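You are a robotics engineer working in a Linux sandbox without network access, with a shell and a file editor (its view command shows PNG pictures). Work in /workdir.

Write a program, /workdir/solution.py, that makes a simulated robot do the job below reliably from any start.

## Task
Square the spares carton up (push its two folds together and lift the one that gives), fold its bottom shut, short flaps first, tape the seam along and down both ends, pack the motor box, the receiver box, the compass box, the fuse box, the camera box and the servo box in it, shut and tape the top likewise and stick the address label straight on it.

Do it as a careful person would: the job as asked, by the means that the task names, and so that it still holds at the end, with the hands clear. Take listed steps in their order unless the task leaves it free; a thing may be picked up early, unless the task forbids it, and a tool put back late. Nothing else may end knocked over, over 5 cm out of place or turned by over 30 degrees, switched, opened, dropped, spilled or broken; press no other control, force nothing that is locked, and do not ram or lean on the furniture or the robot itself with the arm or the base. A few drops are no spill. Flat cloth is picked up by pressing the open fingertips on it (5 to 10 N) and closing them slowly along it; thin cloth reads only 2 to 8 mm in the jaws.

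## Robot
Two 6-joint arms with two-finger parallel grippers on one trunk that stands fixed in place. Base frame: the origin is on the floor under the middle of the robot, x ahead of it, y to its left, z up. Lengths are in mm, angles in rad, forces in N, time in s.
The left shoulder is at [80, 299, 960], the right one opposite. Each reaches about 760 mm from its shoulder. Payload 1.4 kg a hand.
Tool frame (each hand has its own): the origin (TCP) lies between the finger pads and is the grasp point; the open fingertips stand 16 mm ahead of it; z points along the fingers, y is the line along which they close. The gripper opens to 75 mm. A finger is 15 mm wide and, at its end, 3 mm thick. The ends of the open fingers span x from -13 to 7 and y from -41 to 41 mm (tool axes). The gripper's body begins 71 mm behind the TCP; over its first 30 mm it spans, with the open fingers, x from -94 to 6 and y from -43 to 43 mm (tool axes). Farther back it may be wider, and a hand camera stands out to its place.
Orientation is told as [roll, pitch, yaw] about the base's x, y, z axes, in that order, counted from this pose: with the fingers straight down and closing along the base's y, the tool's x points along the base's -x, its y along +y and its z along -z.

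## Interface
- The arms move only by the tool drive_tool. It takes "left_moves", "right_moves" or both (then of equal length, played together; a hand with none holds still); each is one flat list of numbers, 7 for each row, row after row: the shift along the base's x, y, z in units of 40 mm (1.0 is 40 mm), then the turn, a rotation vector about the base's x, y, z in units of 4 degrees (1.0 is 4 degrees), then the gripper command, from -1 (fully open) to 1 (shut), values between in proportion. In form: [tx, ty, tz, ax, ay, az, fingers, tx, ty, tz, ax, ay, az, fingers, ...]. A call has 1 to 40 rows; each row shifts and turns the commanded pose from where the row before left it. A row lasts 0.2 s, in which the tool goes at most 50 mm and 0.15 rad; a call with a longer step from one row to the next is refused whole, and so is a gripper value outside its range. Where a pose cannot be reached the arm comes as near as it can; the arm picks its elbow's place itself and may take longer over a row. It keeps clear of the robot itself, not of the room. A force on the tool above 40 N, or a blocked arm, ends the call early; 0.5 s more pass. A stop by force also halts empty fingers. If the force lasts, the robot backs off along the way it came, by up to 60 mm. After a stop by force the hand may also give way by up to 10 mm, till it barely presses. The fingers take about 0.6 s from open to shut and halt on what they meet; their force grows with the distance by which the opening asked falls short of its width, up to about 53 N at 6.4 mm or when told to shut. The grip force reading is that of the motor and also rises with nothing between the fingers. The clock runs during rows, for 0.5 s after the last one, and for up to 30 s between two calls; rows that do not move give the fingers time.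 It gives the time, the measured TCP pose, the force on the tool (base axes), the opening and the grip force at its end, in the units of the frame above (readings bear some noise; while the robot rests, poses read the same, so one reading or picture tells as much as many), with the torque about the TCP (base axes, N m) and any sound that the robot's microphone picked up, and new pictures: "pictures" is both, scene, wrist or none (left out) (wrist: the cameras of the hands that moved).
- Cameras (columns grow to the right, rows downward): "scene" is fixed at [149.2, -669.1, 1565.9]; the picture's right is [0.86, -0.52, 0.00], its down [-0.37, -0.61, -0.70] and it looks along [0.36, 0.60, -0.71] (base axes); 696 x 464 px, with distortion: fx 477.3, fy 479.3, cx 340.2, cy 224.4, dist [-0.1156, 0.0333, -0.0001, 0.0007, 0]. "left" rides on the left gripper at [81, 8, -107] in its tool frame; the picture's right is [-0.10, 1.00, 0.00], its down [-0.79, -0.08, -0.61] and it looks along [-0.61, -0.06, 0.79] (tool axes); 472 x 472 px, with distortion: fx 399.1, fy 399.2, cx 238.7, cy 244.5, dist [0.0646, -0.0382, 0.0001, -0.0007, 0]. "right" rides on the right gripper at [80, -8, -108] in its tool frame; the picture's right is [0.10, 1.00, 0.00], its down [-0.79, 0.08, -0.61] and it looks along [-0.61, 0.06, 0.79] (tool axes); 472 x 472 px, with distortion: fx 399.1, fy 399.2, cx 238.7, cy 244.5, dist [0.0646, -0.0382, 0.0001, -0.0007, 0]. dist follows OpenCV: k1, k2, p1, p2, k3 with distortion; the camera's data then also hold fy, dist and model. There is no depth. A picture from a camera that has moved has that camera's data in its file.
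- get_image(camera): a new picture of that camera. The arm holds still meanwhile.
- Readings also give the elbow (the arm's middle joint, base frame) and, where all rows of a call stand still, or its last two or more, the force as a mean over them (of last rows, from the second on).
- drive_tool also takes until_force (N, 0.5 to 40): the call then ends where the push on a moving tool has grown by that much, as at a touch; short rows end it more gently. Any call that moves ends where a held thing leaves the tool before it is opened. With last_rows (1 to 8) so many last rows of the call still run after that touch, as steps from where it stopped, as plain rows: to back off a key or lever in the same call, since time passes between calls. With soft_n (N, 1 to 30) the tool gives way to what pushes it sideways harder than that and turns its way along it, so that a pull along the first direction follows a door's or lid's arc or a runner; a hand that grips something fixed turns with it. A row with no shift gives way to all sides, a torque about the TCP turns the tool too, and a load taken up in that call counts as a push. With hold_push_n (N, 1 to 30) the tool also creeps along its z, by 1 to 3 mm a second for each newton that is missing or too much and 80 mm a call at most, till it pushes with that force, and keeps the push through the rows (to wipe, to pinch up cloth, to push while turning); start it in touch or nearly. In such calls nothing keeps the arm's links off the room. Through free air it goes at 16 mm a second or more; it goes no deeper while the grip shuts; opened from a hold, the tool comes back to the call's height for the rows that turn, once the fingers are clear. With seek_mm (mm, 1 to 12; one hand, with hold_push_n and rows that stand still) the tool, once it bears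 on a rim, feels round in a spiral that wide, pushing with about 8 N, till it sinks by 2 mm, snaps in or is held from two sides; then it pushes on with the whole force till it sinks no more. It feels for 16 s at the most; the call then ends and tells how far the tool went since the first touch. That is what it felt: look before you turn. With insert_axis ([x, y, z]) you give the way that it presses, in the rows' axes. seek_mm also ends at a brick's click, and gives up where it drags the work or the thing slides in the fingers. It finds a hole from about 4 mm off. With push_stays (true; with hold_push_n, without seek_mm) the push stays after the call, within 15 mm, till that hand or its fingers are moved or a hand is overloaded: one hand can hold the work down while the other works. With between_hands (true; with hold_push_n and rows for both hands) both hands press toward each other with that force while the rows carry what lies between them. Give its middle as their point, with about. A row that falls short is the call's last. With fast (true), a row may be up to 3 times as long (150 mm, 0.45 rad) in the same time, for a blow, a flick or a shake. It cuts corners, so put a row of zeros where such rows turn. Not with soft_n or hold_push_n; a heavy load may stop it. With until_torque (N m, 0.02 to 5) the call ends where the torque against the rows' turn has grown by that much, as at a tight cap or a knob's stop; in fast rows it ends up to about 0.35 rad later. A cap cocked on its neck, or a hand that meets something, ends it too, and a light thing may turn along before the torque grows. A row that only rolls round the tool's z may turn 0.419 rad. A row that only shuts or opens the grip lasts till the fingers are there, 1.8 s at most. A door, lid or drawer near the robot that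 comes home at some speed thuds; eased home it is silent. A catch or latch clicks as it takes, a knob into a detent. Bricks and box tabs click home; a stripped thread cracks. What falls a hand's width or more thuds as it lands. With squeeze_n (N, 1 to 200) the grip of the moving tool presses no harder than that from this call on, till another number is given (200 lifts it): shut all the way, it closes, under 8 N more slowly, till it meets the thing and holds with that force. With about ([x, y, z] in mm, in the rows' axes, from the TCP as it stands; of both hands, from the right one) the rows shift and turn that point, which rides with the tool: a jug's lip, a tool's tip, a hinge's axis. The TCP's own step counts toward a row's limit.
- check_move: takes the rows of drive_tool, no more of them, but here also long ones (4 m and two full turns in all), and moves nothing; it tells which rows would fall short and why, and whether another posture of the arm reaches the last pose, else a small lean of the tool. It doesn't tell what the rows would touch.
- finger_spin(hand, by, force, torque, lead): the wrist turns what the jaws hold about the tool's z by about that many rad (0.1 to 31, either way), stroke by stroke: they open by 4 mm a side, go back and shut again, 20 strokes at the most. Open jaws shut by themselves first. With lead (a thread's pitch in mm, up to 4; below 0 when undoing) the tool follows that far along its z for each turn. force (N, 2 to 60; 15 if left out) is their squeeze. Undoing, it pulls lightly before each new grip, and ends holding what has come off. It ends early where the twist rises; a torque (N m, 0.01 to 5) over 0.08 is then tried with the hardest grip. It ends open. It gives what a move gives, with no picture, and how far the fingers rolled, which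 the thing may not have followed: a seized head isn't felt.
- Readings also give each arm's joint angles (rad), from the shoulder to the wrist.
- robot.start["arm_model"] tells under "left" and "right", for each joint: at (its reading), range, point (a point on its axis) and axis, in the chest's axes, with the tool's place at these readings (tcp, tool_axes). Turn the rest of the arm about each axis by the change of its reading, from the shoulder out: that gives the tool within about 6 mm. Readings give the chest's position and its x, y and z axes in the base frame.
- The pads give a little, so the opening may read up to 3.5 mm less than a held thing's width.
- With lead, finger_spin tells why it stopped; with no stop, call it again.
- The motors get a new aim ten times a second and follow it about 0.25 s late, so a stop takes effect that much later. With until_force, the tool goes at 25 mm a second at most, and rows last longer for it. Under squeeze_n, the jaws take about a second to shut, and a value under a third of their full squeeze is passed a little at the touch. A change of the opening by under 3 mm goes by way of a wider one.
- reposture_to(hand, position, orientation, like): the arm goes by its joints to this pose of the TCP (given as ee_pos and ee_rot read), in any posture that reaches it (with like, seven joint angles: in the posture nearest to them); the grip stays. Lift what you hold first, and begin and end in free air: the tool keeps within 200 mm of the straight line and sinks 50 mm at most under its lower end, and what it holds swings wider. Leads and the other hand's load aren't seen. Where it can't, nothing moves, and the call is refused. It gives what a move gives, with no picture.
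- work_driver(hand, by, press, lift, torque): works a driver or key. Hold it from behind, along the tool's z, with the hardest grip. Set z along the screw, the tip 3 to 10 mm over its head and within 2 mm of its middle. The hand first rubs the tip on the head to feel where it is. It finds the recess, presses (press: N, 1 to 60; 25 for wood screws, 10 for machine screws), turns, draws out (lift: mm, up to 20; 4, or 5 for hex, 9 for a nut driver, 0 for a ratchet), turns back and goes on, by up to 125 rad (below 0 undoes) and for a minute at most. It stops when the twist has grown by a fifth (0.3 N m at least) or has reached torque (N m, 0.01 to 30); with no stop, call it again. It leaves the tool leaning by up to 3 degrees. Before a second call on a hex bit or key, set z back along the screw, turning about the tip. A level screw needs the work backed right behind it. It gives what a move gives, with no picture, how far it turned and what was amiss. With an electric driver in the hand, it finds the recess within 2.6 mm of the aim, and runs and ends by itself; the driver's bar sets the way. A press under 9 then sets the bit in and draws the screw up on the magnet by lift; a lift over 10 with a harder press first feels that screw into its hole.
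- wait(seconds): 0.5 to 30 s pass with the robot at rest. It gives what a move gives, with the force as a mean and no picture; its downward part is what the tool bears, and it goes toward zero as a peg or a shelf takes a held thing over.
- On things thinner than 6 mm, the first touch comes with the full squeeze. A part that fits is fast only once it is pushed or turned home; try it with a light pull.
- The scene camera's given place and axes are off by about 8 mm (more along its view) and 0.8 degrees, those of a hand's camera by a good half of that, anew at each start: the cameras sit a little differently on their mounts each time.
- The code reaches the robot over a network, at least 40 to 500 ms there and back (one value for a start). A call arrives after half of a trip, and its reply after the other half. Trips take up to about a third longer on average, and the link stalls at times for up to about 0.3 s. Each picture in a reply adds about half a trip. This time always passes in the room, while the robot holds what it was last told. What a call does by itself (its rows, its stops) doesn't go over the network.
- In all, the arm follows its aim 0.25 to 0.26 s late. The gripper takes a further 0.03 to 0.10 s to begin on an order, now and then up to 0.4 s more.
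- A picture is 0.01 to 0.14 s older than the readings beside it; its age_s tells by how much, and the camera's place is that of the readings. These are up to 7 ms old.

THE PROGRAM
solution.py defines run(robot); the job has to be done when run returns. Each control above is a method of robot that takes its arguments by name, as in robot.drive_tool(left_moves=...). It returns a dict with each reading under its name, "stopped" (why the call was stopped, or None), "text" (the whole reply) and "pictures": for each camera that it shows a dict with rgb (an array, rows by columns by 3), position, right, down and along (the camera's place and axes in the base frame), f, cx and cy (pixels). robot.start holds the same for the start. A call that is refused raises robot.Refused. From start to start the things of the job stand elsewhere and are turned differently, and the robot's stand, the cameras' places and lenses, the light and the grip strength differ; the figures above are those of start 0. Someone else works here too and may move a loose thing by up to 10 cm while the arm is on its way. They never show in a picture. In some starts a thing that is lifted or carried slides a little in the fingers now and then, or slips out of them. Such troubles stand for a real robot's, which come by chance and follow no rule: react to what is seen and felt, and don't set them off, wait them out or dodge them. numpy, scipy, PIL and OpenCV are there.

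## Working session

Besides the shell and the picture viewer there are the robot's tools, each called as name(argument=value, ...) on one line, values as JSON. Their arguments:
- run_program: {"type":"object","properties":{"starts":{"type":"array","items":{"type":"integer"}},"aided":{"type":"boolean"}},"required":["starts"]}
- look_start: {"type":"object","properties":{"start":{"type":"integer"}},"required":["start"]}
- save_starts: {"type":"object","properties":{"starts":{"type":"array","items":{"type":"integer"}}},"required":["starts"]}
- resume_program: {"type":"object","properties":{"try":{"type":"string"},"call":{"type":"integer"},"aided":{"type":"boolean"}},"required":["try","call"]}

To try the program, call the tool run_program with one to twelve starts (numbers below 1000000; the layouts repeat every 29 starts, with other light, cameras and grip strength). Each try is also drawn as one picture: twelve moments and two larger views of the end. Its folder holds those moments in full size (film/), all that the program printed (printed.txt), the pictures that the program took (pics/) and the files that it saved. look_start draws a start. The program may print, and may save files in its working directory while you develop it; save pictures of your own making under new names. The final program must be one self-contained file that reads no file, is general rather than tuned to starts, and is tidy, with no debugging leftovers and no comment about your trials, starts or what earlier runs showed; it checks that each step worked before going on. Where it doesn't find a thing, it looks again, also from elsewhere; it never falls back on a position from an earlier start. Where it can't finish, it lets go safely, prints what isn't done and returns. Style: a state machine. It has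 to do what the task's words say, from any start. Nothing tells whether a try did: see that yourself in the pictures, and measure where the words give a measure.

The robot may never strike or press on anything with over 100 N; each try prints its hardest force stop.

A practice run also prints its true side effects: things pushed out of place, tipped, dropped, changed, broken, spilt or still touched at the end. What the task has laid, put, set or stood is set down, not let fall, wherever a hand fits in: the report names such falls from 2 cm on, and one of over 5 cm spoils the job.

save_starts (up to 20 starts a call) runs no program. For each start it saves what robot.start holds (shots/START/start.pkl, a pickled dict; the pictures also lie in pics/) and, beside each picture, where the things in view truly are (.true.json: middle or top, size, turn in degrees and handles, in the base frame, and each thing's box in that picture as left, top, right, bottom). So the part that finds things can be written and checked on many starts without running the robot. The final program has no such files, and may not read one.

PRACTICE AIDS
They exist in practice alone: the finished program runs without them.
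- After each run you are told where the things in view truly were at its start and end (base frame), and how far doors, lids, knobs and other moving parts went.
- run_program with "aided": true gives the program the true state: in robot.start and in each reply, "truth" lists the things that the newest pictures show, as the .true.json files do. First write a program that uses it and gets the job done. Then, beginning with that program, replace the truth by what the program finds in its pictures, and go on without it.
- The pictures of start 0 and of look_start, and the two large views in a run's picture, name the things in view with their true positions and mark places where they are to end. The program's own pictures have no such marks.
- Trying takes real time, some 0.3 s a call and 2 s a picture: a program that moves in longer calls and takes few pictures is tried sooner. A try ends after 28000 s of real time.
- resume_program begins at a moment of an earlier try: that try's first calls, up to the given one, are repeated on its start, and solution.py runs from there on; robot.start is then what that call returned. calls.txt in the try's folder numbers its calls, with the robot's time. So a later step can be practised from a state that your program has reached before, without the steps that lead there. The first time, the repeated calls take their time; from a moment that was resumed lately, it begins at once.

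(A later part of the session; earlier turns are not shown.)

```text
truly, at the start (base frame, mm): spares carton middle [431.0, 225.0, 742.0], turned -82.0 degrees; motor box middle [372.0, 412.0, 759.0], turned -131.0 degrees; spares carton inside top [387.0, 219.0, 823.0], turned -82.0 degrees; receiver box middle [385.0, 514.0, 752.0], turned -161.0 degrees; compass box middle [430.0, 590.0, 754.0], turned -90.0 degrees; camera box middle [646.0, 451.0, 758.0], turned 179.0 degrees; servo box middle [546.0, 502.0, 754.0], turned 66.0 degrees; address label middle [607.0, -361.0, 815.0], turned -119.0 degrees; spares carton back bottom flap middle [362.0, 54.0, 751.0], turned to 0.0 degrees (shut 90.0, open 0.0); spares carton right bottom flap middle [370.0, 25.0, 745.0], turned to -0.0 degrees (shut 90.0, open 0.0); spares carton back wall middle [453.0, 67.0, 751.0], turned to 178.0 degrees (shut 90.0, open 0.0); spares carton front bottom flap middle [340.0, 213.0, 742.0], turned to 0.0 degrees (shut 90.0, open 0.0); spares carton left bottom flap middle [340.0, 243.0, 748.0], turned to 0.0 degrees (shut 90.0, open 0.0); spares carton back top flap middle [543.0, 79.0, 751.0], turned to 0.0 degrees (shut 90.0, open 0.0); spares carton left wall middle [427.0, 255.0, 748.0], turned to 2.0 degrees (shut 90.0, open 0.0); red tape gun middle [502.0, -171.0, 769.0], turned 10.0 degrees
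truly, at the end (base frame, mm): spares carton middle [533.0, 31.0, 792.0], turned -94.0 degrees; address label middle [421.0, 9.0, 845.0], turned -5.0 degrees; red tape gun middle [513.0, -191.0, 769.0], turned 4.0 degrees; spares carton back top flap middle [410.0, 32.0, 843.0], turned to 90.3 degrees (shut 90.0, open 0.0); label feeder middle [629.0, -373.0, 777.0], turned -119.0 degrees; spares carton right wall middle [444.0, -79.0, 792.0], turned to 87.7 degrees (shut 90.0, open 0.0); spares carton back wall middle [369.0, 35.0, 792.0], turned to 92.3 degrees (shut 90.0, open 0.0); spares carton right top flap middle [445.0, -38.0, 835.0], turned to 95.4 degrees (shut 90.0, open 0.0); spares carton front top flap middle [492.0, 33.0, 843.0], turned to 90.3 degrees (shut 90.0, open 0.0)
truly, parts that move: spares carton back bottom flap turns from 90 (shut) to 0 (open) degrees: 0 at the start, -1 to 90.4 on the way, 90 at the end; spares carton right bottom flap turns from 90 (shut) to 0 (open) degrees: -0 at the start, -0 to 172 on the way, 89.7 at the end; spares carton back wall turns from 90 (shut) to 0 (open) degrees: 178 at the start, 45 to 178 on the way, 92.3 at the end; spares carton front bottom flap turns from 90 (shut) to 0 (open) degrees: 0 at the start, -1.5 to 90.4 on the way, 90 at the end; spares carton left bottom flap turns from 90 (shut) to 0 (open) degrees: 0 at the start, 0 to 172 on the way, 89.8 at the end; spares carton back top flap turns from 90 (shut) to 0 (open) degrees: 0 at the start, -0.3 to 90.5 on the way, 90.3 at the end; spares carton left wall turns from 90 (shut) to 0 (open) degrees: 2 at the start, 2 to 135 on the way, 87.7 at the end; spares carton left top flap turns from 90 (shut) to 0 (open) degrees: 0 at the start,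 -114 to 172 on the way, 94.5 at the end
pack: a place is out of reach of the left arm

start 83: the program ran to its end; ended at 1301 s after 646 calls; force stops 0; side effects: none; picture: runs/057_start83/film.png
truly, at the start (base frame, mm): spares carton middle [419.0, 33.0, 742.0], turned -91.0 degrees; motor box middle [316.0, 198.0, 759.0], turned 112.0 degrees; spares carton inside top [375.0, 33.0, 823.0], turned -91.0 degrees; receiver box middle [325.0, 329.0, 752.0], turned -99.0 degrees; compass box middle [508.0, 262.0, 754.0], turned 47.0 degrees; fuse box middle [593.0, 326.0, 753.0], turned 95.0 degrees; camera box middle [340.0, 458.0, 758.0], turned -34.0 degrees; servo box middle [460.0, 350.0, 754.0], turned 168.0 degrees; address label middle [522.0, -516.0, 815.0], turned -89.0 degrees; spares carton front bottom flap middle [328.0, 34.0, 742.0], turned to 0.0 degrees (shut 90.0, open 0.0); spares carton left bottom flap middle [332.0, 64.0, 748.0], turned to 0.0 degrees (shut 90.0, open 0.0); spares carton back bottom flap middle [326.0, -126.0, 751.0], turned to 0.0 degrees (shut 90.0, open 0.0); spares carton left wall middle [420.0, 63.0, 748.0], turned to 2.0 degrees (shut 90.0, open 0.0); spares carton back wall middle [417.0, -127.0, 751.0], turned to 178.0 degrees (shut 90.0, open 0.0); spares carton left top flap middle [507.0, 62.0, 748.0], turned to 0.0 degrees (shut 90.0, open 0.0); spares carton front top flap middle [510.0, 32.0, 742.0], turned to 0.0 degrees (shut 90.0, open 0.0)
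truly, at the end (base frame, mm): spares carton middle [519.0, 38.0, 792.0], turned -92.0 degrees; address label middle [406.0, 11.0, 845.0], turned -2.0 degrees; red tape gun middle [450.0, -320.0, 769.0], turned 10.0 degrees; label feeder middle [547.0, -515.0, 777.0], turned -89.0 degrees; spares carton back top flap middle [396.0, 35.0, 843.0], turned to 90.2 degrees (shut 90.0, open 0.0); spares carton right wall middle [434.0, -75.0, 792.0], turned to 87.7 degrees (shut 90.0, open 0.0); spares carton back wall middle [356.0, 36.0, 792.0], turned to 92.3 degrees (shut 90.0, open 0.0); spares carton right top flap middle [434.0, -34.0, 836.0], turned to 93.8 degrees (shut 90.0, open 0.0); spares carton front top flap middle [479.0, 39.0, 843.0], turned to 90.3 degrees (shut 90.0, open 0.0)
truly, parts that move: spares carton front bottom flap turns from 90 (shut) to 0 (open) degrees: 0 at the start, -1.3 to 90.5 on the way, 90 at the end; spares carton left bottom flap turns from 90 (shut) to 0 (open) degrees: 0 at the start, 0 to 172 on the way, 89.7 at the end; spares carton back bottom flap turns from 90 (shut) to 0 (open) degrees: 0 at the start, -0.5 to 90.5 on the way, 90 at the end; spares carton left wall turns from 90 (shut) to 0 (open) degrees: 2 at the start, 2 to 135 on the way, 87.7 at the end; spares carton back wall turns from 90 (shut) to 0 (open) degrees: 178 at the start, 45 to 178 on the way, 92.3 at the end; spares carton left top flap turns from 90 (shut) to 0 (open) degrees: 0 at the start, -113.2 to 172 on the way, 94.9 at the end; spares carton front top flap turns from 90 (shut) to 0 (open) degrees: 0 at the start, -11.5 to 90.4 on the way, 90.3 at the end; spares carton back top flap turns from 90 (shut) to 0 (open) degrees: 0 at the start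, 0 to 90.4 on the way, 90.2 at the end
clear_boxes: a move ended early: stopped in row 10 (left hand): the held thing left the tool; the commanded pose is now the measured one
fold_long_flaps: a move ended early: stopped in row 15 (left hand): the held thing left the tool; the commanded pose is now the measured one
fold_long_flaps: a move ended early: stopped in row 19 (right hand): the arm was blocked (hand on something outside); the commanded pose is now the measured one

start 86: the program ran to its end; ended at 1009 s after 475 calls; force stops 0; side effects: none; picture: runs/057_start86/film.png
truly, at the start (base frame, mm): spares carton middle [490.0, 97.0, 742.0], turned -110.0 degrees; motor box middle [292.0, 347.0, 759.0], turned -95.0 degrees; spares carton inside top [448.0, 113.0, 823.0], turned -110.0 degrees; receiver box middle [436.0, 531.0, 752.0], turned 148.0 degrees; compass box middle [434.0, 443.0, 754.0], turned 150.0 degrees; fuse box middle [549.0, 409.0, 753.0], turned 44.0 degrees; camera box middle [471.0, 297.0, 758.0], turned 178.0 degrees; servo box middle [349.0, 520.0, 754.0], turned 92.0 degrees; address label middle [518.0, -474.0, 815.0], turned -53.0 degrees; spares carton back bottom flap middle [349.0, -21.0, 751.0], turned to 0.0 degrees (shut 90.0, open 0.0); spares carton right bottom flap middle [342.0, -51.0, 745.0], turned to -0.0 degrees (shut 90.0, open 0.0); spares carton back wall middle [435.0, -53.0, 751.0], turned to 178.0 degrees (shut 90.0, open 0.0); spares carton right wall middle [424.0, -81.0, 745.0], turned to 2.0 degrees (shut 90.0, open 0.0); spares carton front bottom flap middle [404.0, 129.0, 742.0], turned to 0.0 degrees (shut 90.0, open 0.0); spares carton left bottom flap middle [418.0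, 156.0, 748.0], turned to 0.0 degrees (shut 90.0, open 0.0); spares carton left wall middle [500.0, 125.0, 748.0], turned to 2.0 degrees (shut 90.0, open 0.0)
truly, at the end (base frame, mm): spares carton middle [524.0, 86.0, 792.0], turned -59.0 degrees; motor box middle [353.0, 286.0, 759.0], turned -96.0 degrees; compass box middle [496.0, 27.0, 761.0], turned 121.0 degrees; fuse box middle [447.0, 0.0, 760.0], turned -59.0 degrees; camera box middle [478.0, 58.0, 793.0], turned 121.0 degrees; address label middle [518.0, -474.0, 815.0], turned -53.0 degrees; spares carton left top flap middle [378.0, 166.0, 860.0], turned to -59.4 degrees (shut 90.0, open 0.0); red tape gun middle [328.0, -447.0, 769.0], turned 57.0 degrees; spares carton left wall middle [398.0, 137.0, 792.0], turned to 87.6 degrees (shut 90.0, open 0.0); spares carton left bottom flap middle [420.0, 103.0, 746.0], turned to 90.0 degrees (shut 90.0, open 0.0); spares carton back top flap middle [388.0, -4.0, 884.0], turned to 1.1 degrees (shut 90.0, open 0.0); spares carton right top flap middle [534.0, -84.0, 858.0], turned to -62.1 degrees (shut 90.0, open 0.0); spares carton front top flap middle [524.0, 86.0, 884.0], turned to 0.7 degrees (shut 90.0, open 0.0); label feeder middle [539.0, -459.0, 777.0], turned -53.0 degrees; spares carton front bottom flap middle [489.0, 65.0, 742.0], turned to 90.3 degrees (shut 90.0, open 0.0); spares carton back wall middle [388.0, -4.0, 792.0], turned to 92.4 degrees (shut 90.0, open 0.0)
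truly, parts that move: spares carton back bottom flap turns from 90 (shut) to 0 (open) degrees: 0 at the start, 0 to 90.4 on the way, 90.2 at the end; spares carton right bottom flap turns from 90 (shut) to 0 (open) degrees: -0 at the start, -0 to 172 on the way, 90 at the end; spares carton back wall turns from 90 (shut) to 0 (open) degrees: 178 at the start, 45 to 178 on the way, 92.4 at the end; spares carton right wall turns from 90 (shut) to 0 (open) degrees: 2 at the start, 2 to 135 on the way, 87.6 at the end; spares carton front bottom flap turns from 90 (shut) to 0 (open) degrees: 0 at the start, 0 to 90.5 on the way, 90.3 at the end; spares carton left bottom flap turns from 90 (shut) to 0 (open) degrees: 0 at the start, 0 to 172 on the way, 90 at the end; spares carton left wall turns from 90 (shut) to 0 (open) degrees: 2 at the start, 2 to 135 on the way, 87.6 at the end; spares carton left top flap turns from 90 (shut) to 0 (open) degrees: 0 at the start, -114.4 to 0.1 on the way, -59.4 at the end
fold_long_flaps: a long flap does not go down
fold_long_flaps: a move ended early: stopped in row 16 (right hand): the arm was blocked; the commanded pose is now the measured one
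pack: the motor is not squarely in the jaws
pack: no room to grip the motor
```

```bash
cd /workdir && ls && wc -l src/* && cat dev/sm dev/lq dev/ll && tail -n 15 runs/057_start65/printed.txt | cut -c1-300 && ls runs/057_start65
```

```text
dev
old
pics
runs
shots
solution.py
src
src_051
src_052
start0
v
      0 src/__pycache__
    489 src/a_core.py
    159 src/b_things.py
    313 src/c_sight.py
    275 src/d_bench.py
    663 src/e_job.py
   1899 totalwc: src/__pycache__: Is a directory
```

```bash
cd /workdir && cat src/e_job.py
```

```text
from d_bench import *  # build: skip


# ---------------------------------------------------------------- the job

FLAT_PLACE, WORK_PLACE, LYING_PLACE, PACK_PLACE, LABEL_PLACE = np.array([(435, -15, 0), (440, -25, 0), (460, 30, 0), (440, 45, 0), (435, 40, 0)])
SEAM = 125.0
WATCH = mirrored('right', 280, 290, 960, -55, 42, -10)
WORK_ZONES = [block((435, 0, TABLE), (470, 500, 400)), block((425, 0, TABLE), (230, 590, 400))]
BOX_LINE = 310.0
AGAIN_FROM = {'open_carton': 'square_carton', 'fetch_gun': 'retrieve_gun', 'tape_seam': 'retrieve_gun', 'stick_label': 'peel_label'}
# Each box's place in the carton (along the seam, away from the robot, over the floor), where it is gripped and how the hand leans.
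SLOTS = {'compass': (-32, 26, 0, 9, 11, 4), 'servo': (25, 26, 0, -10, 2, 4), 'fuse': (-30, -32, 0, 11, 11, -4),
         'receiver': (28, -32, 0, -12, 2, -4), 'camera': (0, 26, 27, 0, 5, 4), 'motor': (0, -31, 24, 0, 5, -6)}


def table_of(x, xs, rows):
    return [np.interp(x, xs, column) for column in zip(*rows)]


def gun_grip(lean, at, camera):
    return Grip(vec(at, 33, -5), frame(swing(-Z, X, lean), camera), 22)


CARRYING_GRIP, TAPING_GRIP = gun_grip(22, -195, -X), gun_grip(7, -184, X)
GUN_GRIPS = [(CARRYING_GRIP, 0), (TAPING_GRIP, 14), (gun_grip(42, -200, -X), 16), (gun_grip(-20, -195, X), 16)]


def box_grips(name):
    """Grips from above on a box, with their drawbacks; the more the hand leans, the farther it reaches."""
    size, grips = BOXES[name][0], []
    for quarter, lean, skew in product((0, 1), (0, 15, 30, 42, 47, 50, 53, 56), (0, -14, 14)):
        ahead = heading(90 * quarter + skew)
        place = -ahead * np.interp(lean, (0, 42, 53), (0, 7, size[quarter] / 2 - 2)) + max(size[2] - 4 - lean / 10, 22, lean - 37 + size[2] / 2) * Z
        if size[1 - quarter] < 52 or not skew:
            drawback = lean / 15 + max(lean - 42, 0) / 3 + abs(skew) / 3 + size[1 - quarter] / 5
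            grips.append((Grip(place, frame(swing(-Z, ahead, lean), -ahead), size[1 - quarter]), drawback))
    return grips


def slot(carton, name):
    """A box in its place in the carton."""
    along, away, height = SLOTS[name][:3]
    top, seam, far = carton.lid()
    return Thing(name, top + along * seam + away * far + (height - 96) * Z, np.column_stack([seam, -far, Z]))


def packing_grip(name):
    size, (offset, lean, aside) = BOXES[name][0], SLOTS[name][3:]
    return Grip(vec(offset + 3, 0, size[2]), frame(swing(-Z, -X, lean), X), size[1])


def least_roll(carton):
    """The roll from which the left hand can turn the carton by a quarter; at 90 its fingers are side by side."""
    return np.interp(carton.seam, (103, 124), (28, 64 if carton.lying else 50))


def flap_aim(carton, wall, angle, axes, press=0.0, radius=64.0, aside=0.0):
    """The fingertips on the outer face (pressing below zero: the inner face) of a wall's upper flap."""
    middle, out, _, height = carton.wall(wall)
    hinge, face = middle + CARD / 2 * out + height * Z + aside, swing(out, Z, angle) * (-1 if press < 0 else 1)
    return Aim.touching(hinge + radius * swing(Z, -out, angle) + 2 * face, face, axes, abs(press))


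class Job(Bench):
    """The state machine: each state does one step, checks it and names the next state."""

    def __init__(self, robot):
        super().__init__(robot)
        self.visits, self.failures = Counter(), Counter()
        self.end = 'bottom'
        self.packed = []
        self.spread = False
        self.gun_home = self.gun_park = self.front = self.label_skew = None

    def run(self, state='survey'):
        while state:
            try:
                state = self.enter(state)
            except (Trouble, self.robot.Refused) as trouble:
                print(f'{state}: {trouble}')
                state = self.recover(state)

    def enter(self, state):
        self.visits[state, self.end] += 1
        if self.visits[state, self.end] > 24:
            raise Trouble('no headway')
        return getattr(self, state)()

    def recover(self, state):
        """Lets go safely after a step has failed, and names the state from which to try it again, if any."""
        self.failures[state, self.end] += 1
        carton = self.things.get('carton')
        if carton:
            self.guesses = self.guesses or [carton]
            self.things['carton'] = carton if carton.lying else carton.folded(long=0)
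        for _ in range(3):
            for step, side in product((self.note_slip, self.back_off, self.put_back, self.rest), reversed(SIDE)):
                with suppress(Trouble, self.robot.Refused):
                    step(side)
            if not self.held:
                break
        if not self.held and self.failures[state, self.end] <= (8 if state in ('clear_boxes', 'pack') else 4):
            return AGAIN_FROM.get(state, state)
        print(f'Not done: {state.replace("_", " ")} (at the {self.end} of the carton) and all that follows it.')

    def note_slip(self, side):
        """What has slipped out of a hand is taken to lie under it."""
        if side in self.held and not self.holds(side):
            arm, hold = self.arms[side], self.held.pop(side)
            lost = hold.grip.thing(hold.lay.name, arm.now())
            arm.load = Load()
            self.things[lost.name] = hold.lay.slid(lost.middle, bearing(lost.axes[:, 0]) - bearing(hold.lay.axes[:, 0]))

    def back_off(self, side):
        """Draws a hand straight out of wherever it has got to; the tape gun goes far enough to tear its tape."""
        arm = self.arms[side]
        now = replace(arm.now(), opening=arm.aim.opening if side in self.held else max(arm.aim.opening, min(arm.width + 8, 75)))
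        rises = (130, 170) if arm.load.weight > 2 else (10, 30, 80, 130, 170)
        aims = [arm.eased(now.backed(back).shifted(rise * Z)) for back, rise in product((0, 20, 50, 90, 130), rises)]
        slack = [self.slack(side, [now.toward(aim, share) for share in np.arange(1, 7) / 6], self.obstacles(), True) for aim in aims]
        worth = [np.minimum(room, 0).mean() + min(room[-1], 70) / 4 - norm(aim.place - now.place) / 30 for room, aim in zip(slack, aims)]
        self.move(speed=80, rest=1, **{side: [now, aims[np.argmax(worth)]]})
        self.home_in(side)

    def put_back(self, side):
        if side in self.held:
            self.put(side, self.held[side].lay)

    # ------------------------------------------------------------ making room

    def survey(self):
        self.look_round((0, 15, -15)[len(self.surveyed) // 15 % 3])
        self.take_stock()
        self.gun_home = self.things['gun']
        self.front = min(b.corners()[:, 0].min() + 25 * (name == 'carton') for name in ('carton', 'gun', *BOXES) for b in self.things[name].blocks)
        return 'park_gun'

    def parking(self):
        """A pose for the tape gun that is out of the way, and in which it can be taken with either grip."""
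        gun, blocks = self.gun_home, self.obstacles('gun')
        tried = []
        for x, y, degrees in self.random.uniform((self.front + 40, -520, -130), (600, -300, 130), (2500, 3)):
            goal = gun.slid((x, y), degrees)
            middles, radii = goal.balls()
            room = min(*((b.distance(middles) - radii).min() for b in (*WORK_ZONES, *self.things['feeder'].blocks[:1])),
                       middles[:-3, 0].min() - self.front, middles[:-3, 1].min() + 580)
            if room > 0:
                tried.append((goal, room))
        if not tried:
            raise Trouble('no room for the tape gun')
        slack = [self.slack('right', [grip.on(goal, 75).shifted(rise * Z) for goal, _ in tried], blocks + more) for rise in (0, 30)
                 for grip, more in [(CARRYING_GRIP, []), (TAPING_GRIP, standing(WORK_PLACE, SEAM, 0).blocks[:8])]]
        worth = [min(room / 2, ease, 18) + min(room, 80) / 20 - norm(turn_of(goal.axes @ gun.axes.T)) for (goal, room), ease in zip(tried, np.min(slack, 0))]
        return tried[np.argmax(worth)][0]

    def bring_gun(self, goal):
        """Lays the tape gun down in a pose, till it is seen to lie so."""
        for _ in range(4):
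            if 'right' in self.held:
                self.put('right', goal)
            gun = self.find('right', 'gun', [self.view('right'), self.view('scene')])
            if norm(gun.middle - goal.middle) < 15 and norm(turn_of(gun.axes @ goal.axes.T)) < rad(7):
                return
            grips = [(grip, drawback) for grip, drawback in GUN_GRIPS if not drawback or self.best_grip('right', goal, [(grip, 0)])[0] > 3]
            self.pick('right', 'gun', grips)
        raise Trouble('the tape gun does not stay in its place')

    def park_gun(self):
        self.gun_park = self.parking()
        self.bring_gun(self.gun_park)
        return 'clear_boxes'

    def free_spot(self, name, grip):
        """A pose for the held box that is out of the way, and from which it can be packed."""
        blocks = self.obstacles() + self.overhangs()
        others = np.array([thing.place for thing in self.things.values()])
        spots = self.random.uniform((max(self.front + 40, 280), BOX_LINE + 5, TABLE), (590, 530, TABLE), (1200, 3))
        room = np.minimum(norm(spots[:, None] - others, axis=-1).min(1) - 78, np.min([b.distance(spots) for b in blocks], 0) - 48)
        goals = [Thing(name, spot, about(2, self.random.uniform(0, 7))) for spot in spots[room > 0]]
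        if not goals:
            raise Trouble(f'no room for the {name} box')
        room = np.minimum(room[room > 0], self.slack('left', [grip.on(goal, 75) for goal in goals], blocks))
        blocks += standing(PACK_PLACE, SEAM, 90).blocks
        later = np.max([self.slack('left', [packing_grip(name).on(goal.slid(goal.place, degrees), 75) for goal in goals], blocks)
                        for degrees in (0, 180)], 0)
        edge = [norm(goal.place[:2] - (410, 380)) for goal in goals]
        return goals[np.argmax(3 * np.minimum(room, 8) + np.minimum(room, 18) / 2 + np.clip(later, 0, 15) + np.divide(edge, 50))]

    def restage(self, name):
        """Moves a box out of the way, to where it is easy to take; or first the neighbour that hems it in."""
        box = self.things[name]
        near = sorted((norm(self.things[other].place - box.place), other) for other in BOXES if other in self.things)
        name = next((other for gap, other in near if gap < 190 and self.best_grip('left', self.things[other], box_grips(other))[0] > 2), name)
        self.pick('left', name, box_grips(name))
        self.put('left', self.free_spot(name, self.held['left'].grip))

    def clear_boxes(self):
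        in_way = [name for name in BOXES if self.things[name].place[1] < BOX_LINE]
        if not in_way:
            self.expect(self.things['carton'])
            return 'centre_carton'
        self.restage(min(in_way, key=lambda name: norm(self.things[name].place - self.left.chain.foot)))
        return 'clear_boxes'

    def centre_carton(self):
        """Slides the flat carton under two fingertips till it lies straight between the arms."""
        carton = self.find_carton()
        angle = wrap(-90 - bearing(carton.axes[:, 0]))
        if norm((FLAT_PLACE - carton.place)[:2]) < 20 and abs(angle) < 7:
            return 'open_carton'
        angle = np.clip(angle, -60, 60)
        limit = min(self.things['sheet'].at(0, y, 0)[0] for y in (-210, 210)) - 20
        poses = [carton]
        for share, turned in [(0.5, 0), (1, 0.2), (1, 0.4), (1, 0.6), (1, 0.8), (1, 1)]:
            pose = carton.slid(carton.place + share * (FLAT_PLACE - carton.place), turned * angle)
            poses.append(pose.slid(pose.place - X * max(0, *(b.corners()[:, 0].max() - limit for b in pose.blocks)), 0))
        ways = {}
        for side, arm in self.arms.items():
            local = (100 * SIDE[side] * heading(90 - angle / 2) + np.clip(390 - carton.place[0], 0, 60) * heading(-angle / 2) + 4 * Z) @ carton.axes
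            spots = [pose.at(*local) for pose in poses]
            aims = [arm.eased(Aim.touching(spot, Z, pointing(bearing(spot - arm.chain.foot), 62)), margin=0.25) for spot in spots]
            pulls = [2 * (b - a) / max(norm(b - a), 8) for a, b in zip(spots[:1] + spots, spots)]
            ways[side] = [aims[0].shifted(10 * Z), aims[0].pushing(-Z).gently(), *(aim.pushing(pull - 4.5 * Z) for aim, pull in zip(aims, pulls)), aims[-1], aims[-1].shifted(40 * Z)]
        self.travel(**{side: way[0].shifted(30 * Z) for side, way in ways.items()})
        self.expect(poses[-1], poses[3], carton)
        self.move(speed=70, **ways)
        return 'centre_carton'

    # ------------------------------------------------------------ squaring

    def beside_fold(self, along, height, tilt, force=(0, 0, 0), ahead=0.0):
        """Fingertips by the lying carton, measured from the middle of the wall that it lies on; they point rightward by `tilt`."""
        carton = self.things['carton']
        u, v, _ = carton.axes.T
        spot = vec(*carton.wall('front')[0][:2], TABLE + height) + along * u
        return Aim.at(spot, frame(swing(-Z, u, tilt) + ahead * v, -v), 0, force, vec(0, 0, 16))

    def sheared(self, shear):
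        carton = self.things['carton']
        u, _, w = carton.axes.T
        return replace(carton, place=carton.wall('front')[0] + 80 * swing(u, w, shear), shear=shear)

    def open_carton(self):
        """Pushes the two folds together and lifts the left one, which breaks the creases."""
        u = self.things['carton'].axes[:, 0]

        def pinch(angle, press, gap=0.0, height=0.0, rock=0.0):
            along, rise = 110 - 220 * cos(rad(angle)), 220 * sin(rad(angle))
            line, down = unit((270 - along) * u - rise * Z), -2 * Z * (height == 0)
            return (self.beside_fold(along - 2 - gap, rise + height, max(25, 5 + 0.45 * angle) - rock, press * line + down * (angle == 0)),
                    self.beside_fold(273 + gap, height, min(5, 50 - 0.85 * angle), down - press * (line @ u) * u))

        def follow(speed, *steps):
            self.move(speed=speed, **dict(zip(SIDE, map(list, zip(*(pinch(*step) for step in steps))))))

        self.travel(**dict(zip(SIDE, pinch(0, 0, 18, 20))))
        self.expect(*(self.sheared(shear) for shear in (15, FLAT_SHEAR, 40)))
        follow(25, (0, 0, 14, 1), (0, 0, 14), (0, 0))
        follow(70, (0, 18), (8, 18))
        for more in (0, 3, 5):
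            follow(70, (10, 25 + more), (10, 25 + more, 0, 0, 17), (13, 24 + more), (18, 18 + more), (24, 13 + more), (30, 10 + more), (38, 7.5))
            if norm(self.left.reached() - self.right.reached()) < 375:
                break
            follow(70, (25, 5), (12, 10))
        else:
            follow(60, (0, 8), (0, 0))
            raise Trouble('the folds do not give')
        follow(80, (48, 6), (60, 4.5), (75, 3.5), (90, 3), (90, 0), (75, 0), (60, 0), (45, 0), (30, 0), (22, 0), (22, 0, 40, 25))
        return 'square_carton'

    def square_carton(self):
        """Stands the end walls up and folds them well past square, so that they spring back to square."""
< truncated lines 274-395 >
...r, 90)))
            return self.arms[side].eased(flap_aim(squared, side, angle, axes, pressing * press), 20, 0.02)

        self.travel(**{side: arm.eased(on_flap(side, starts[side]).shifted(30 * SIDE[side] * seam)) for side, arm in self.arms.items()})
        self.home_in(*SIDE)
        self.expect(replace(carton.folded(short=92), shear=90.0), carton.folded(short=45), carton)
        self.move(speed=60, **{side: [on_flap(side, angle) for angle in np.linspace(starts[side], 128, 14)] for side in SIDE})
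        short = 0
        for side, arm in self.arms.items():
            self.move(speed=50, rest=2, **{side: [on_flap(side, angle) for angle in (140, 152, 165, 176)]})
            short = max(short, (arm.aim.spot - arm.reached()) @ seam * SIDE[side])
            self.move(speed=80, **{side: [on_flap(side, angle) for angle in (165, 152, 140, 128)]})
        self.move(**{side: [on_flap(side, angle, 0) for angle in np.linspace(128, 25, 8)] for side in SIDE})
        self.spread = True
        if short > 16:
            raise Trouble('a short flap does not go down')
        return 'fold_long_flaps'

    def fold_long_flaps(self):
        """Folds both long flaps down; then the left hand holds them with a finger on each."""
        carton = self.shift(WORK_PLACE, SEAM + 9, 13)
        top, seam, far = carton.lid()
        walls = {'left': 'front', 'right': 'back'}

        def on_flap(side, angle):
            course, dip, roll = table_of(angle, (0, 90), {'left': [(-34, 25, -48), (0, 52, -23)], 'right': [(111, 27, -68), (112, 41, -78)]}[side])
            press = np.interp(angle, (0, 15, 30, 50, 70, 90), (0, 6, 8.5, 7.2, 6.8, 9))
            aim = flap_aim(carton, walls[side], angle, pointing(carton.seam - 180 + course, dip, roll), press, 58, 19 * SIDE[side] * seam)
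            toward_middle = (top - aim.spot) * (1, 1, 0) * (aim.force @ far) / ((top - aim.spot) @ far)
            return self.arms[side].eased(aim.pushing(toward_middle + aim.force * Z), 20)

        starts = {side: carton.flaps[FLAPS.index((wall, 1))] for side, wall in walls.items()}
        ways = {side: [on_flap(side, angle) for angle in np.linspace(starts[side], 90, 10)] for side in SIDE}
        self.travel(**{side: on_flap(side, starts[side] - 14).shifted(0 * Z) for side in SIDE})
        self.home_in(*SIDE)
        self.expect(*(carton.folded(long=angles) for angles in (90, 50, 15, (50, 15), (15, 50))))
        last, first = sorted(SIDE, key=starts.get)
        if starts[first] - starts[last] > 15:
            self.move(speed=50, **{first: ways[first], last: [ways[last][0].pushing(aim.force * (-1, -1, 0)) for aim in ways[first]]})
            ways[first] = [ways[first][-1].pushing(aim.force * (-1, -1, 0) - 16 * Z) for aim in ways[last]]
        self.move(speed=50, rest=1, **ways)
        for press in (11, 13, None):
            if max(arm.reached()[2] for arm in self.arms.values()) < top[2] + 5:
                break
            if press is None:
                raise Trouble('a long flap does not go down')
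            self.move(speed=50, rest=1, **{side: way[-1].pushing(-press * Z) for side, way in ways.items()})
        pressing, beyond = self.left.aim, np.clip((self.left.reached() - top) @ far, 12, 40)
        openings = np.linspace(0, beyond + 26, 6)[[1, 2, 3, 4, 5, 5]]
        self.play([{'left': Aim.touching(pressing.spot, Z, pressing.axes, 7.5, opening)} for opening in openings])
        self.move(left=Aim.touching(top + 19 * seam + (beyond / 2 - 13) * far + 2 * Z, Z, pointing(carton.seam - 180, 52), 17, openings[-1]))
        self.move(right=[self.right.aim.shifted(0 * Z), self.right.aim.shifted(40 * Z - 50 * far)])
        if (abs((self.left.reached() - self.left.aim.spot) @ np.c_[far, Z]) > (16, 11)).any():
            raise Trouble('the long flaps do not lie flat')
        return 'fetch_gun'

    # ------------------------------------------------------------ taping

    def fetch_gun(self):
        carton, views = self.things['carton'], [self.view('left')]
        for attempt in range(3):
            views = [self.gaze('right', carton.place, 320, afresh=attempt > 0), *views]
            if self.locate([*views, self.view('scene')], [carton]):
                break
        else:
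            raise Trouble('the carton does not look shut')
        self.expect(self.things['carton'], self.things['carton'].folded(long=50))
        self.pick('right', 'gun', [(TAPING_GRIP, 0)])
        if norm(turn_of(self.held['right'].grip.axes @ TAPING_GRIP.axes.T)) > rad(10):
            self.put('right', self.gun_park)
            return 'fetch_gun'
        return 'tape_seam'

    def tape_seam(self):
        """Rolls the tape up the right end, along the seam and down the left end, and cuts it by tilting the gun."""
        top, seam, far = self.things['carton'].lid()
        hold = self.held['right']

        def roller(along, height, pitch=108, push=0.0, press=0.0):
            ahead = swing(-seam, -Z, pitch)
            gun = Thing('gun', top + along * seam + height * Z, np.column_stack([ahead, np.cross(ahead, far), -far]))
            return hold.grip.on(gun, 0, push * seam - press * Z)

        def on_top(along, press=6.0):
            return roller(along, 14, np.interp(along, (-100, -45, 30, 100), (110, 115, 88, 60)), press=press)

        def over_edge(along):
            return [roller(-129, 30), roller(along + 7, 32), roller(along, 22), on_top(along, 0), on_top(along)]

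        def follow(*way, speed=50):
            """The left hand, which holds the carton down, also takes up most of the roller's push."""
            holding = self.left.aim
            self.move(speed=speed, right=list(way), left=[holding.pushing(holding.force * Z - aim.force * (0.6, 0.6, 0)) for aim in way])

        def sticks(way):
            """Tape is heard to rip off the roll only while it sticks without a gap."""
            self.heard = []
            follow(*way)
            if 'snap' in self.heard:
                raise Trouble('the tape has torn')
            return 'rip' in self.heard

        def roll(*way, back_to):
            if not sticks(list(way)) and not sticks([*back_to, way[-1]]):
                raise Trouble('the tape does not stick')
            if norm(self.right.reached() - way[-1].spot) > 25:
                raise Trouble('the roller is off its way')

        self.travel(right=roller(-152, 25))
        for height in (-41, -37, -44):
            self.regard_hold('right', 'left')
            self.move(speed=60, rest=1, right=[roller(-152, -20), roller(-138, height)])
            self.home_in('right')
            if sticks([roller(-126, height), roller(-126, height, push=5)]):
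                break
            follow(roller(-145, height))
            self.move(speed=80, rest=2, right=roller(-152, 25))
        else:
            raise Trouble('the tape does not stick')
        roll(roller(-126, -7, push=5), back_to=[roller(-126, -38, push=7)])
        roll(roller(-128, -7), *over_edge(-101), back_to=over_edge(-105))
        roll(on_top(-72), back_to=[on_top(-100, 8)])
        roll(on_top(-44), back_to=[on_top(-90, 8)])
        corner = Aim.touching(top + 58 * seam + 59 * far + 2 * Z, Z, pointing(-85, 20, -17), 17)
        self.move(left=[self.left.aim.shifted(0 * Z), self.left.aim.shifted(25 * Z + 15 * seam), corner.shifted(25 * Z), corner.shifted(0 * Z), corner])
        for along in (5, 54, 103):
            roll(on_top(along), back_to=[on_top(along - 49, 8), on_top(along - 90, 8)])
        roll(on_top(103, 0), roller(135, 17, 52), roller(136, -9, 38), roller(126, -10, 37, -5), back_to=[roller(126, -3, 37, -4)])
        roll(roller(126, -27, 37, -5), back_to=[roller(126, -12, 37, -6)])
        follow(roller(126, -43, 37, -5))
        for pitch in (52, 62, 72, 82):
            if 'snap' not in self.heard:
                follow(roller(126, -43, pitch, -4))
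        follow(self.right.aim.shifted(0 * Z), self.right.aim.shifted(14 * seam), roller(138, 45, 70), speed=120)
        if self.heard[-1] != 'snap':
            raise Trouble('the tape is not cut')
        self.move(left=[corner.shifted(0 * Z), corner.shifted(35 * Z + 40 * far)])
        return 'stow_gun'

    def retrieve_gun(self):
        self.bring_gun(self.gun_park)
        return 'fold_long_flaps'

    def stow_gun(self):
        self.bring_gun(self.gun_park)
        return 'lay_carton' if self.end == 'bottom' else 'turn_for_label'

    # ------------------------------------------------------------ packing

    def pack(self):
        """Puts the next box in its place: four side by side and two on top, all clear of the short flaps' swing."""
        name = next((name for name in SLOTS if name not in self.packed), None)
        if not name:
            self.expect(self.things['carton'])
            return 'fold_short_flaps'
        arm, grip = self.left, packing_grip(name)
        self.shift(PACK_PLACE, SEAM, 33)
        self.travel(right=WATCH)
        if self.best_grip('left', self.things[name], [(grip, 0)])[0] < 4:
            self.restage(name)
            return 'pack'
        self.pick('left', name, [(grip, 0)])
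        for _ in range(3):
            goal = slot(self.things['carton'], name)
            aim = grip.on(goal.varied(vec(0, 0, 0, -SLOTS[name][5], 0, 0)))
            aside = 14 * goal.axes[:, 0] * (SLOTS[name][0] > 0)
            way = [arm.eased(aim.shifted(aside + height * Z)) for height in np.linspace(TABLE + 190 - goal.place[2], 42, 4)]
            self.travel(left=way[0])
            if self.carton_stays():
                break
        else:
            raise Trouble('the carton does not stay in its place')
        aim = aim.shifted(goal.middle - self.regard_hold('left').thing(name, aim).middle)
        if norm(aim.spot - goal.place) > 13:
            raise Trouble(f'the {name} box sits badly in the jaws')
        self.move(rest=1, left=way[1:])
        self.home_in('left')
        self.move(speed=40, left=[aim.shifted(aside + 33 * Z), aim.shifted(aside + 10 * Z), aim.shifted(8 * Z)])
        if arm.reached()[2] > aim.spot[2] + 20:
            raise Trouble(f'the {name} box does not go down')
        self.move(speed=40, left=aim.shifted(-2 * Z))
        self.packed.append(name)
        self.release('left', grip.width + 8)
        self.move(rest=1, left=[step.opened(grip.width + 8) for step in (aim.shifted(26 * Z), *way[-2::-1])])
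        if self.sight.showing(goal, self.view('left')) < -9:
            raise Trouble(f'the {name} box does not show in its place')
        return 'pack'

    # ------------------------------------------------------------ labelling

    def label_pinch(self, skew):
        """The fingers above and below the label's overhanging end, askew to its length and dipped as little as the trunk allows; and that dip."""
        feeder = self.things['feeder']
        for dip in range(10, 56, 2):
            pinch = Aim.at(feeder.at(-47, -skew / 6, 0), pointing(bearing(feeder.axes[:, 0]) + skew, dip, 90), 28, point=vec(-3, 0, 8))
            if min(self.right.room(pinch.backed(back), self.gun_home.blocks) for back in (0, 24)) > 6:
                break
        return pinch, dip

    def turn_for_label(self):
        """Turns the carton to suit the way in which the right hand can best take the label."""
        self.label_skew = min(range(-30, 11, 5), key=lambda skew: max(self.label_pinch(skew)[1], 16) + abs(skew) / 4)
        self.shift(LABEL_PLACE, 92 - self.label_skew)
        return 'return_gun'

    def return_gun(self):
        self.bring_gun(self.gun_home)
        return 'peel_label'

    def peel_label(self):
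        feeder, arm = self.find('right', 'feeder'), self.right
        pinch, _ = self.label_pinch(self.label_skew)
        self.travel(right=arm.eased(pinch.backed(40)))
        self.move(speed=50, right=pinch.backed(24))
        self.home_in('right')
        self.move(speed=40, right=pinch)
        with suppress(Trouble):
            self.play([{'right': pinch.opened(opening)} for opening in (20, 12, 8, 4, 0)])
        self.fingers('right', 0)
        self.move(speed=40, right=[arm.eased(arm.aim.shifted(rise * Z - back * feeder.axes[:, 0]), margin=0.05)
                                   for back, rise in [(12, 3), (30, 14), (35, 45), (35, 110)]])
        return 'stick_label'

    def stick_label(self):
        """Holds the label just over its place, pins it with the left hand, lets it go and rubs it down."""
        carton, arm, skew = self.things['carton'], self.right, self.label_skew
        top, seam, far = carton.lid()
        goal = Thing('label', top + 2 * Z - 30 * far - 25 * seam, np.column_stack([seam, -far, Z]))
        flat = Aim.at(goal.at(-47, -skew / 6, 0), pointing(carton.seam + skew, 0, 90), point=vec(-3, 0, 8))
        grip = Grip.of(goal, flat, 0)
        aim = Aim.at(flat.spot + 9 * Z, pointing(carton.seam + skew, 11, 90), point=flat.point)
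        arm.load = grip.load('label')
        self.travel(right=aim.shifted(60 * Z))
        self.home_in('right')
        views = [self.gaze('left', goal.place + 50 * Z, 220, (50, 80)), self.view('scene')]
        finding, = self.sight.fit(views, [(grip.thing('label', arm.now()), vec(8, 8, 8, 6, 12, 8))], [carton], (28, 18, 12, 8, 5, 3))
        if finding.support < 0.4:
            raise Trouble('the label is not in the fingers')
        spin = turn(Z * rad(wrap(bearing(goal.axes[:, 1]) - bearing(finding.thing.axes[:, 1]))))
        reach = spin @ (finding.thing.place - arm.reached())
        aim = Aim.at(goal.place + 9 * Z - norm(reach) * heading(bearing(reach)), spin @ aim.axes, point=aim.point)
        self.move(speed=35, right=[aim.shifted(45 * Z), aim])
        arm.load = Load()

        def rub(along, across, press=4.0):
            return Aim.touching(goal.at(along, across, 0), Z, pointing(-65, 55, -20), press)

        self.travel(left=rub(15, 0).shifted(35 * Z))
        self.move(speed=50, rest=1, left=[rub(15, 0, 0), rub(15, 0)])
        self.fingers('right', 10)
        self.move(speed=35, right=[arm.aim.backed(15), arm.eased(arm.aim.backed(50))])
        self.rest('right')
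        self.move(speed=60, left=[rub(*spot) for spot in [(48, 0), (48, 29), (15, 15), (0, 29), (-48, 29), (-15, 10), (-48, 0), (-15, -10),
                                                          (-48, -29), (0, -29), (15, -15), (48, -29), (48, -29, 0)]])
        self.move(left=self.left.aim.shifted(40 * Z))
        self.things['label'] = goal
        return 'retire'

    def retire(self):
        """Makes sure that the label lies straight on the carton, and takes the hands clear."""
        goal = self.things['label']
        label = self.locate([self.gaze('left', goal.place, 260, (50, 80)), self.view('scene')], [goal], (0, 40), 0.5)
        self.rest(*SIDE)
        if not label or abs(wrap(bearing(label.axes[:, 0]) - bearing(goal.axes[:, 0]))) > 8:
            print('Not done: the label is not seen to lie straight on the carton.')


def run(robot):
    Job(robot).run()
```

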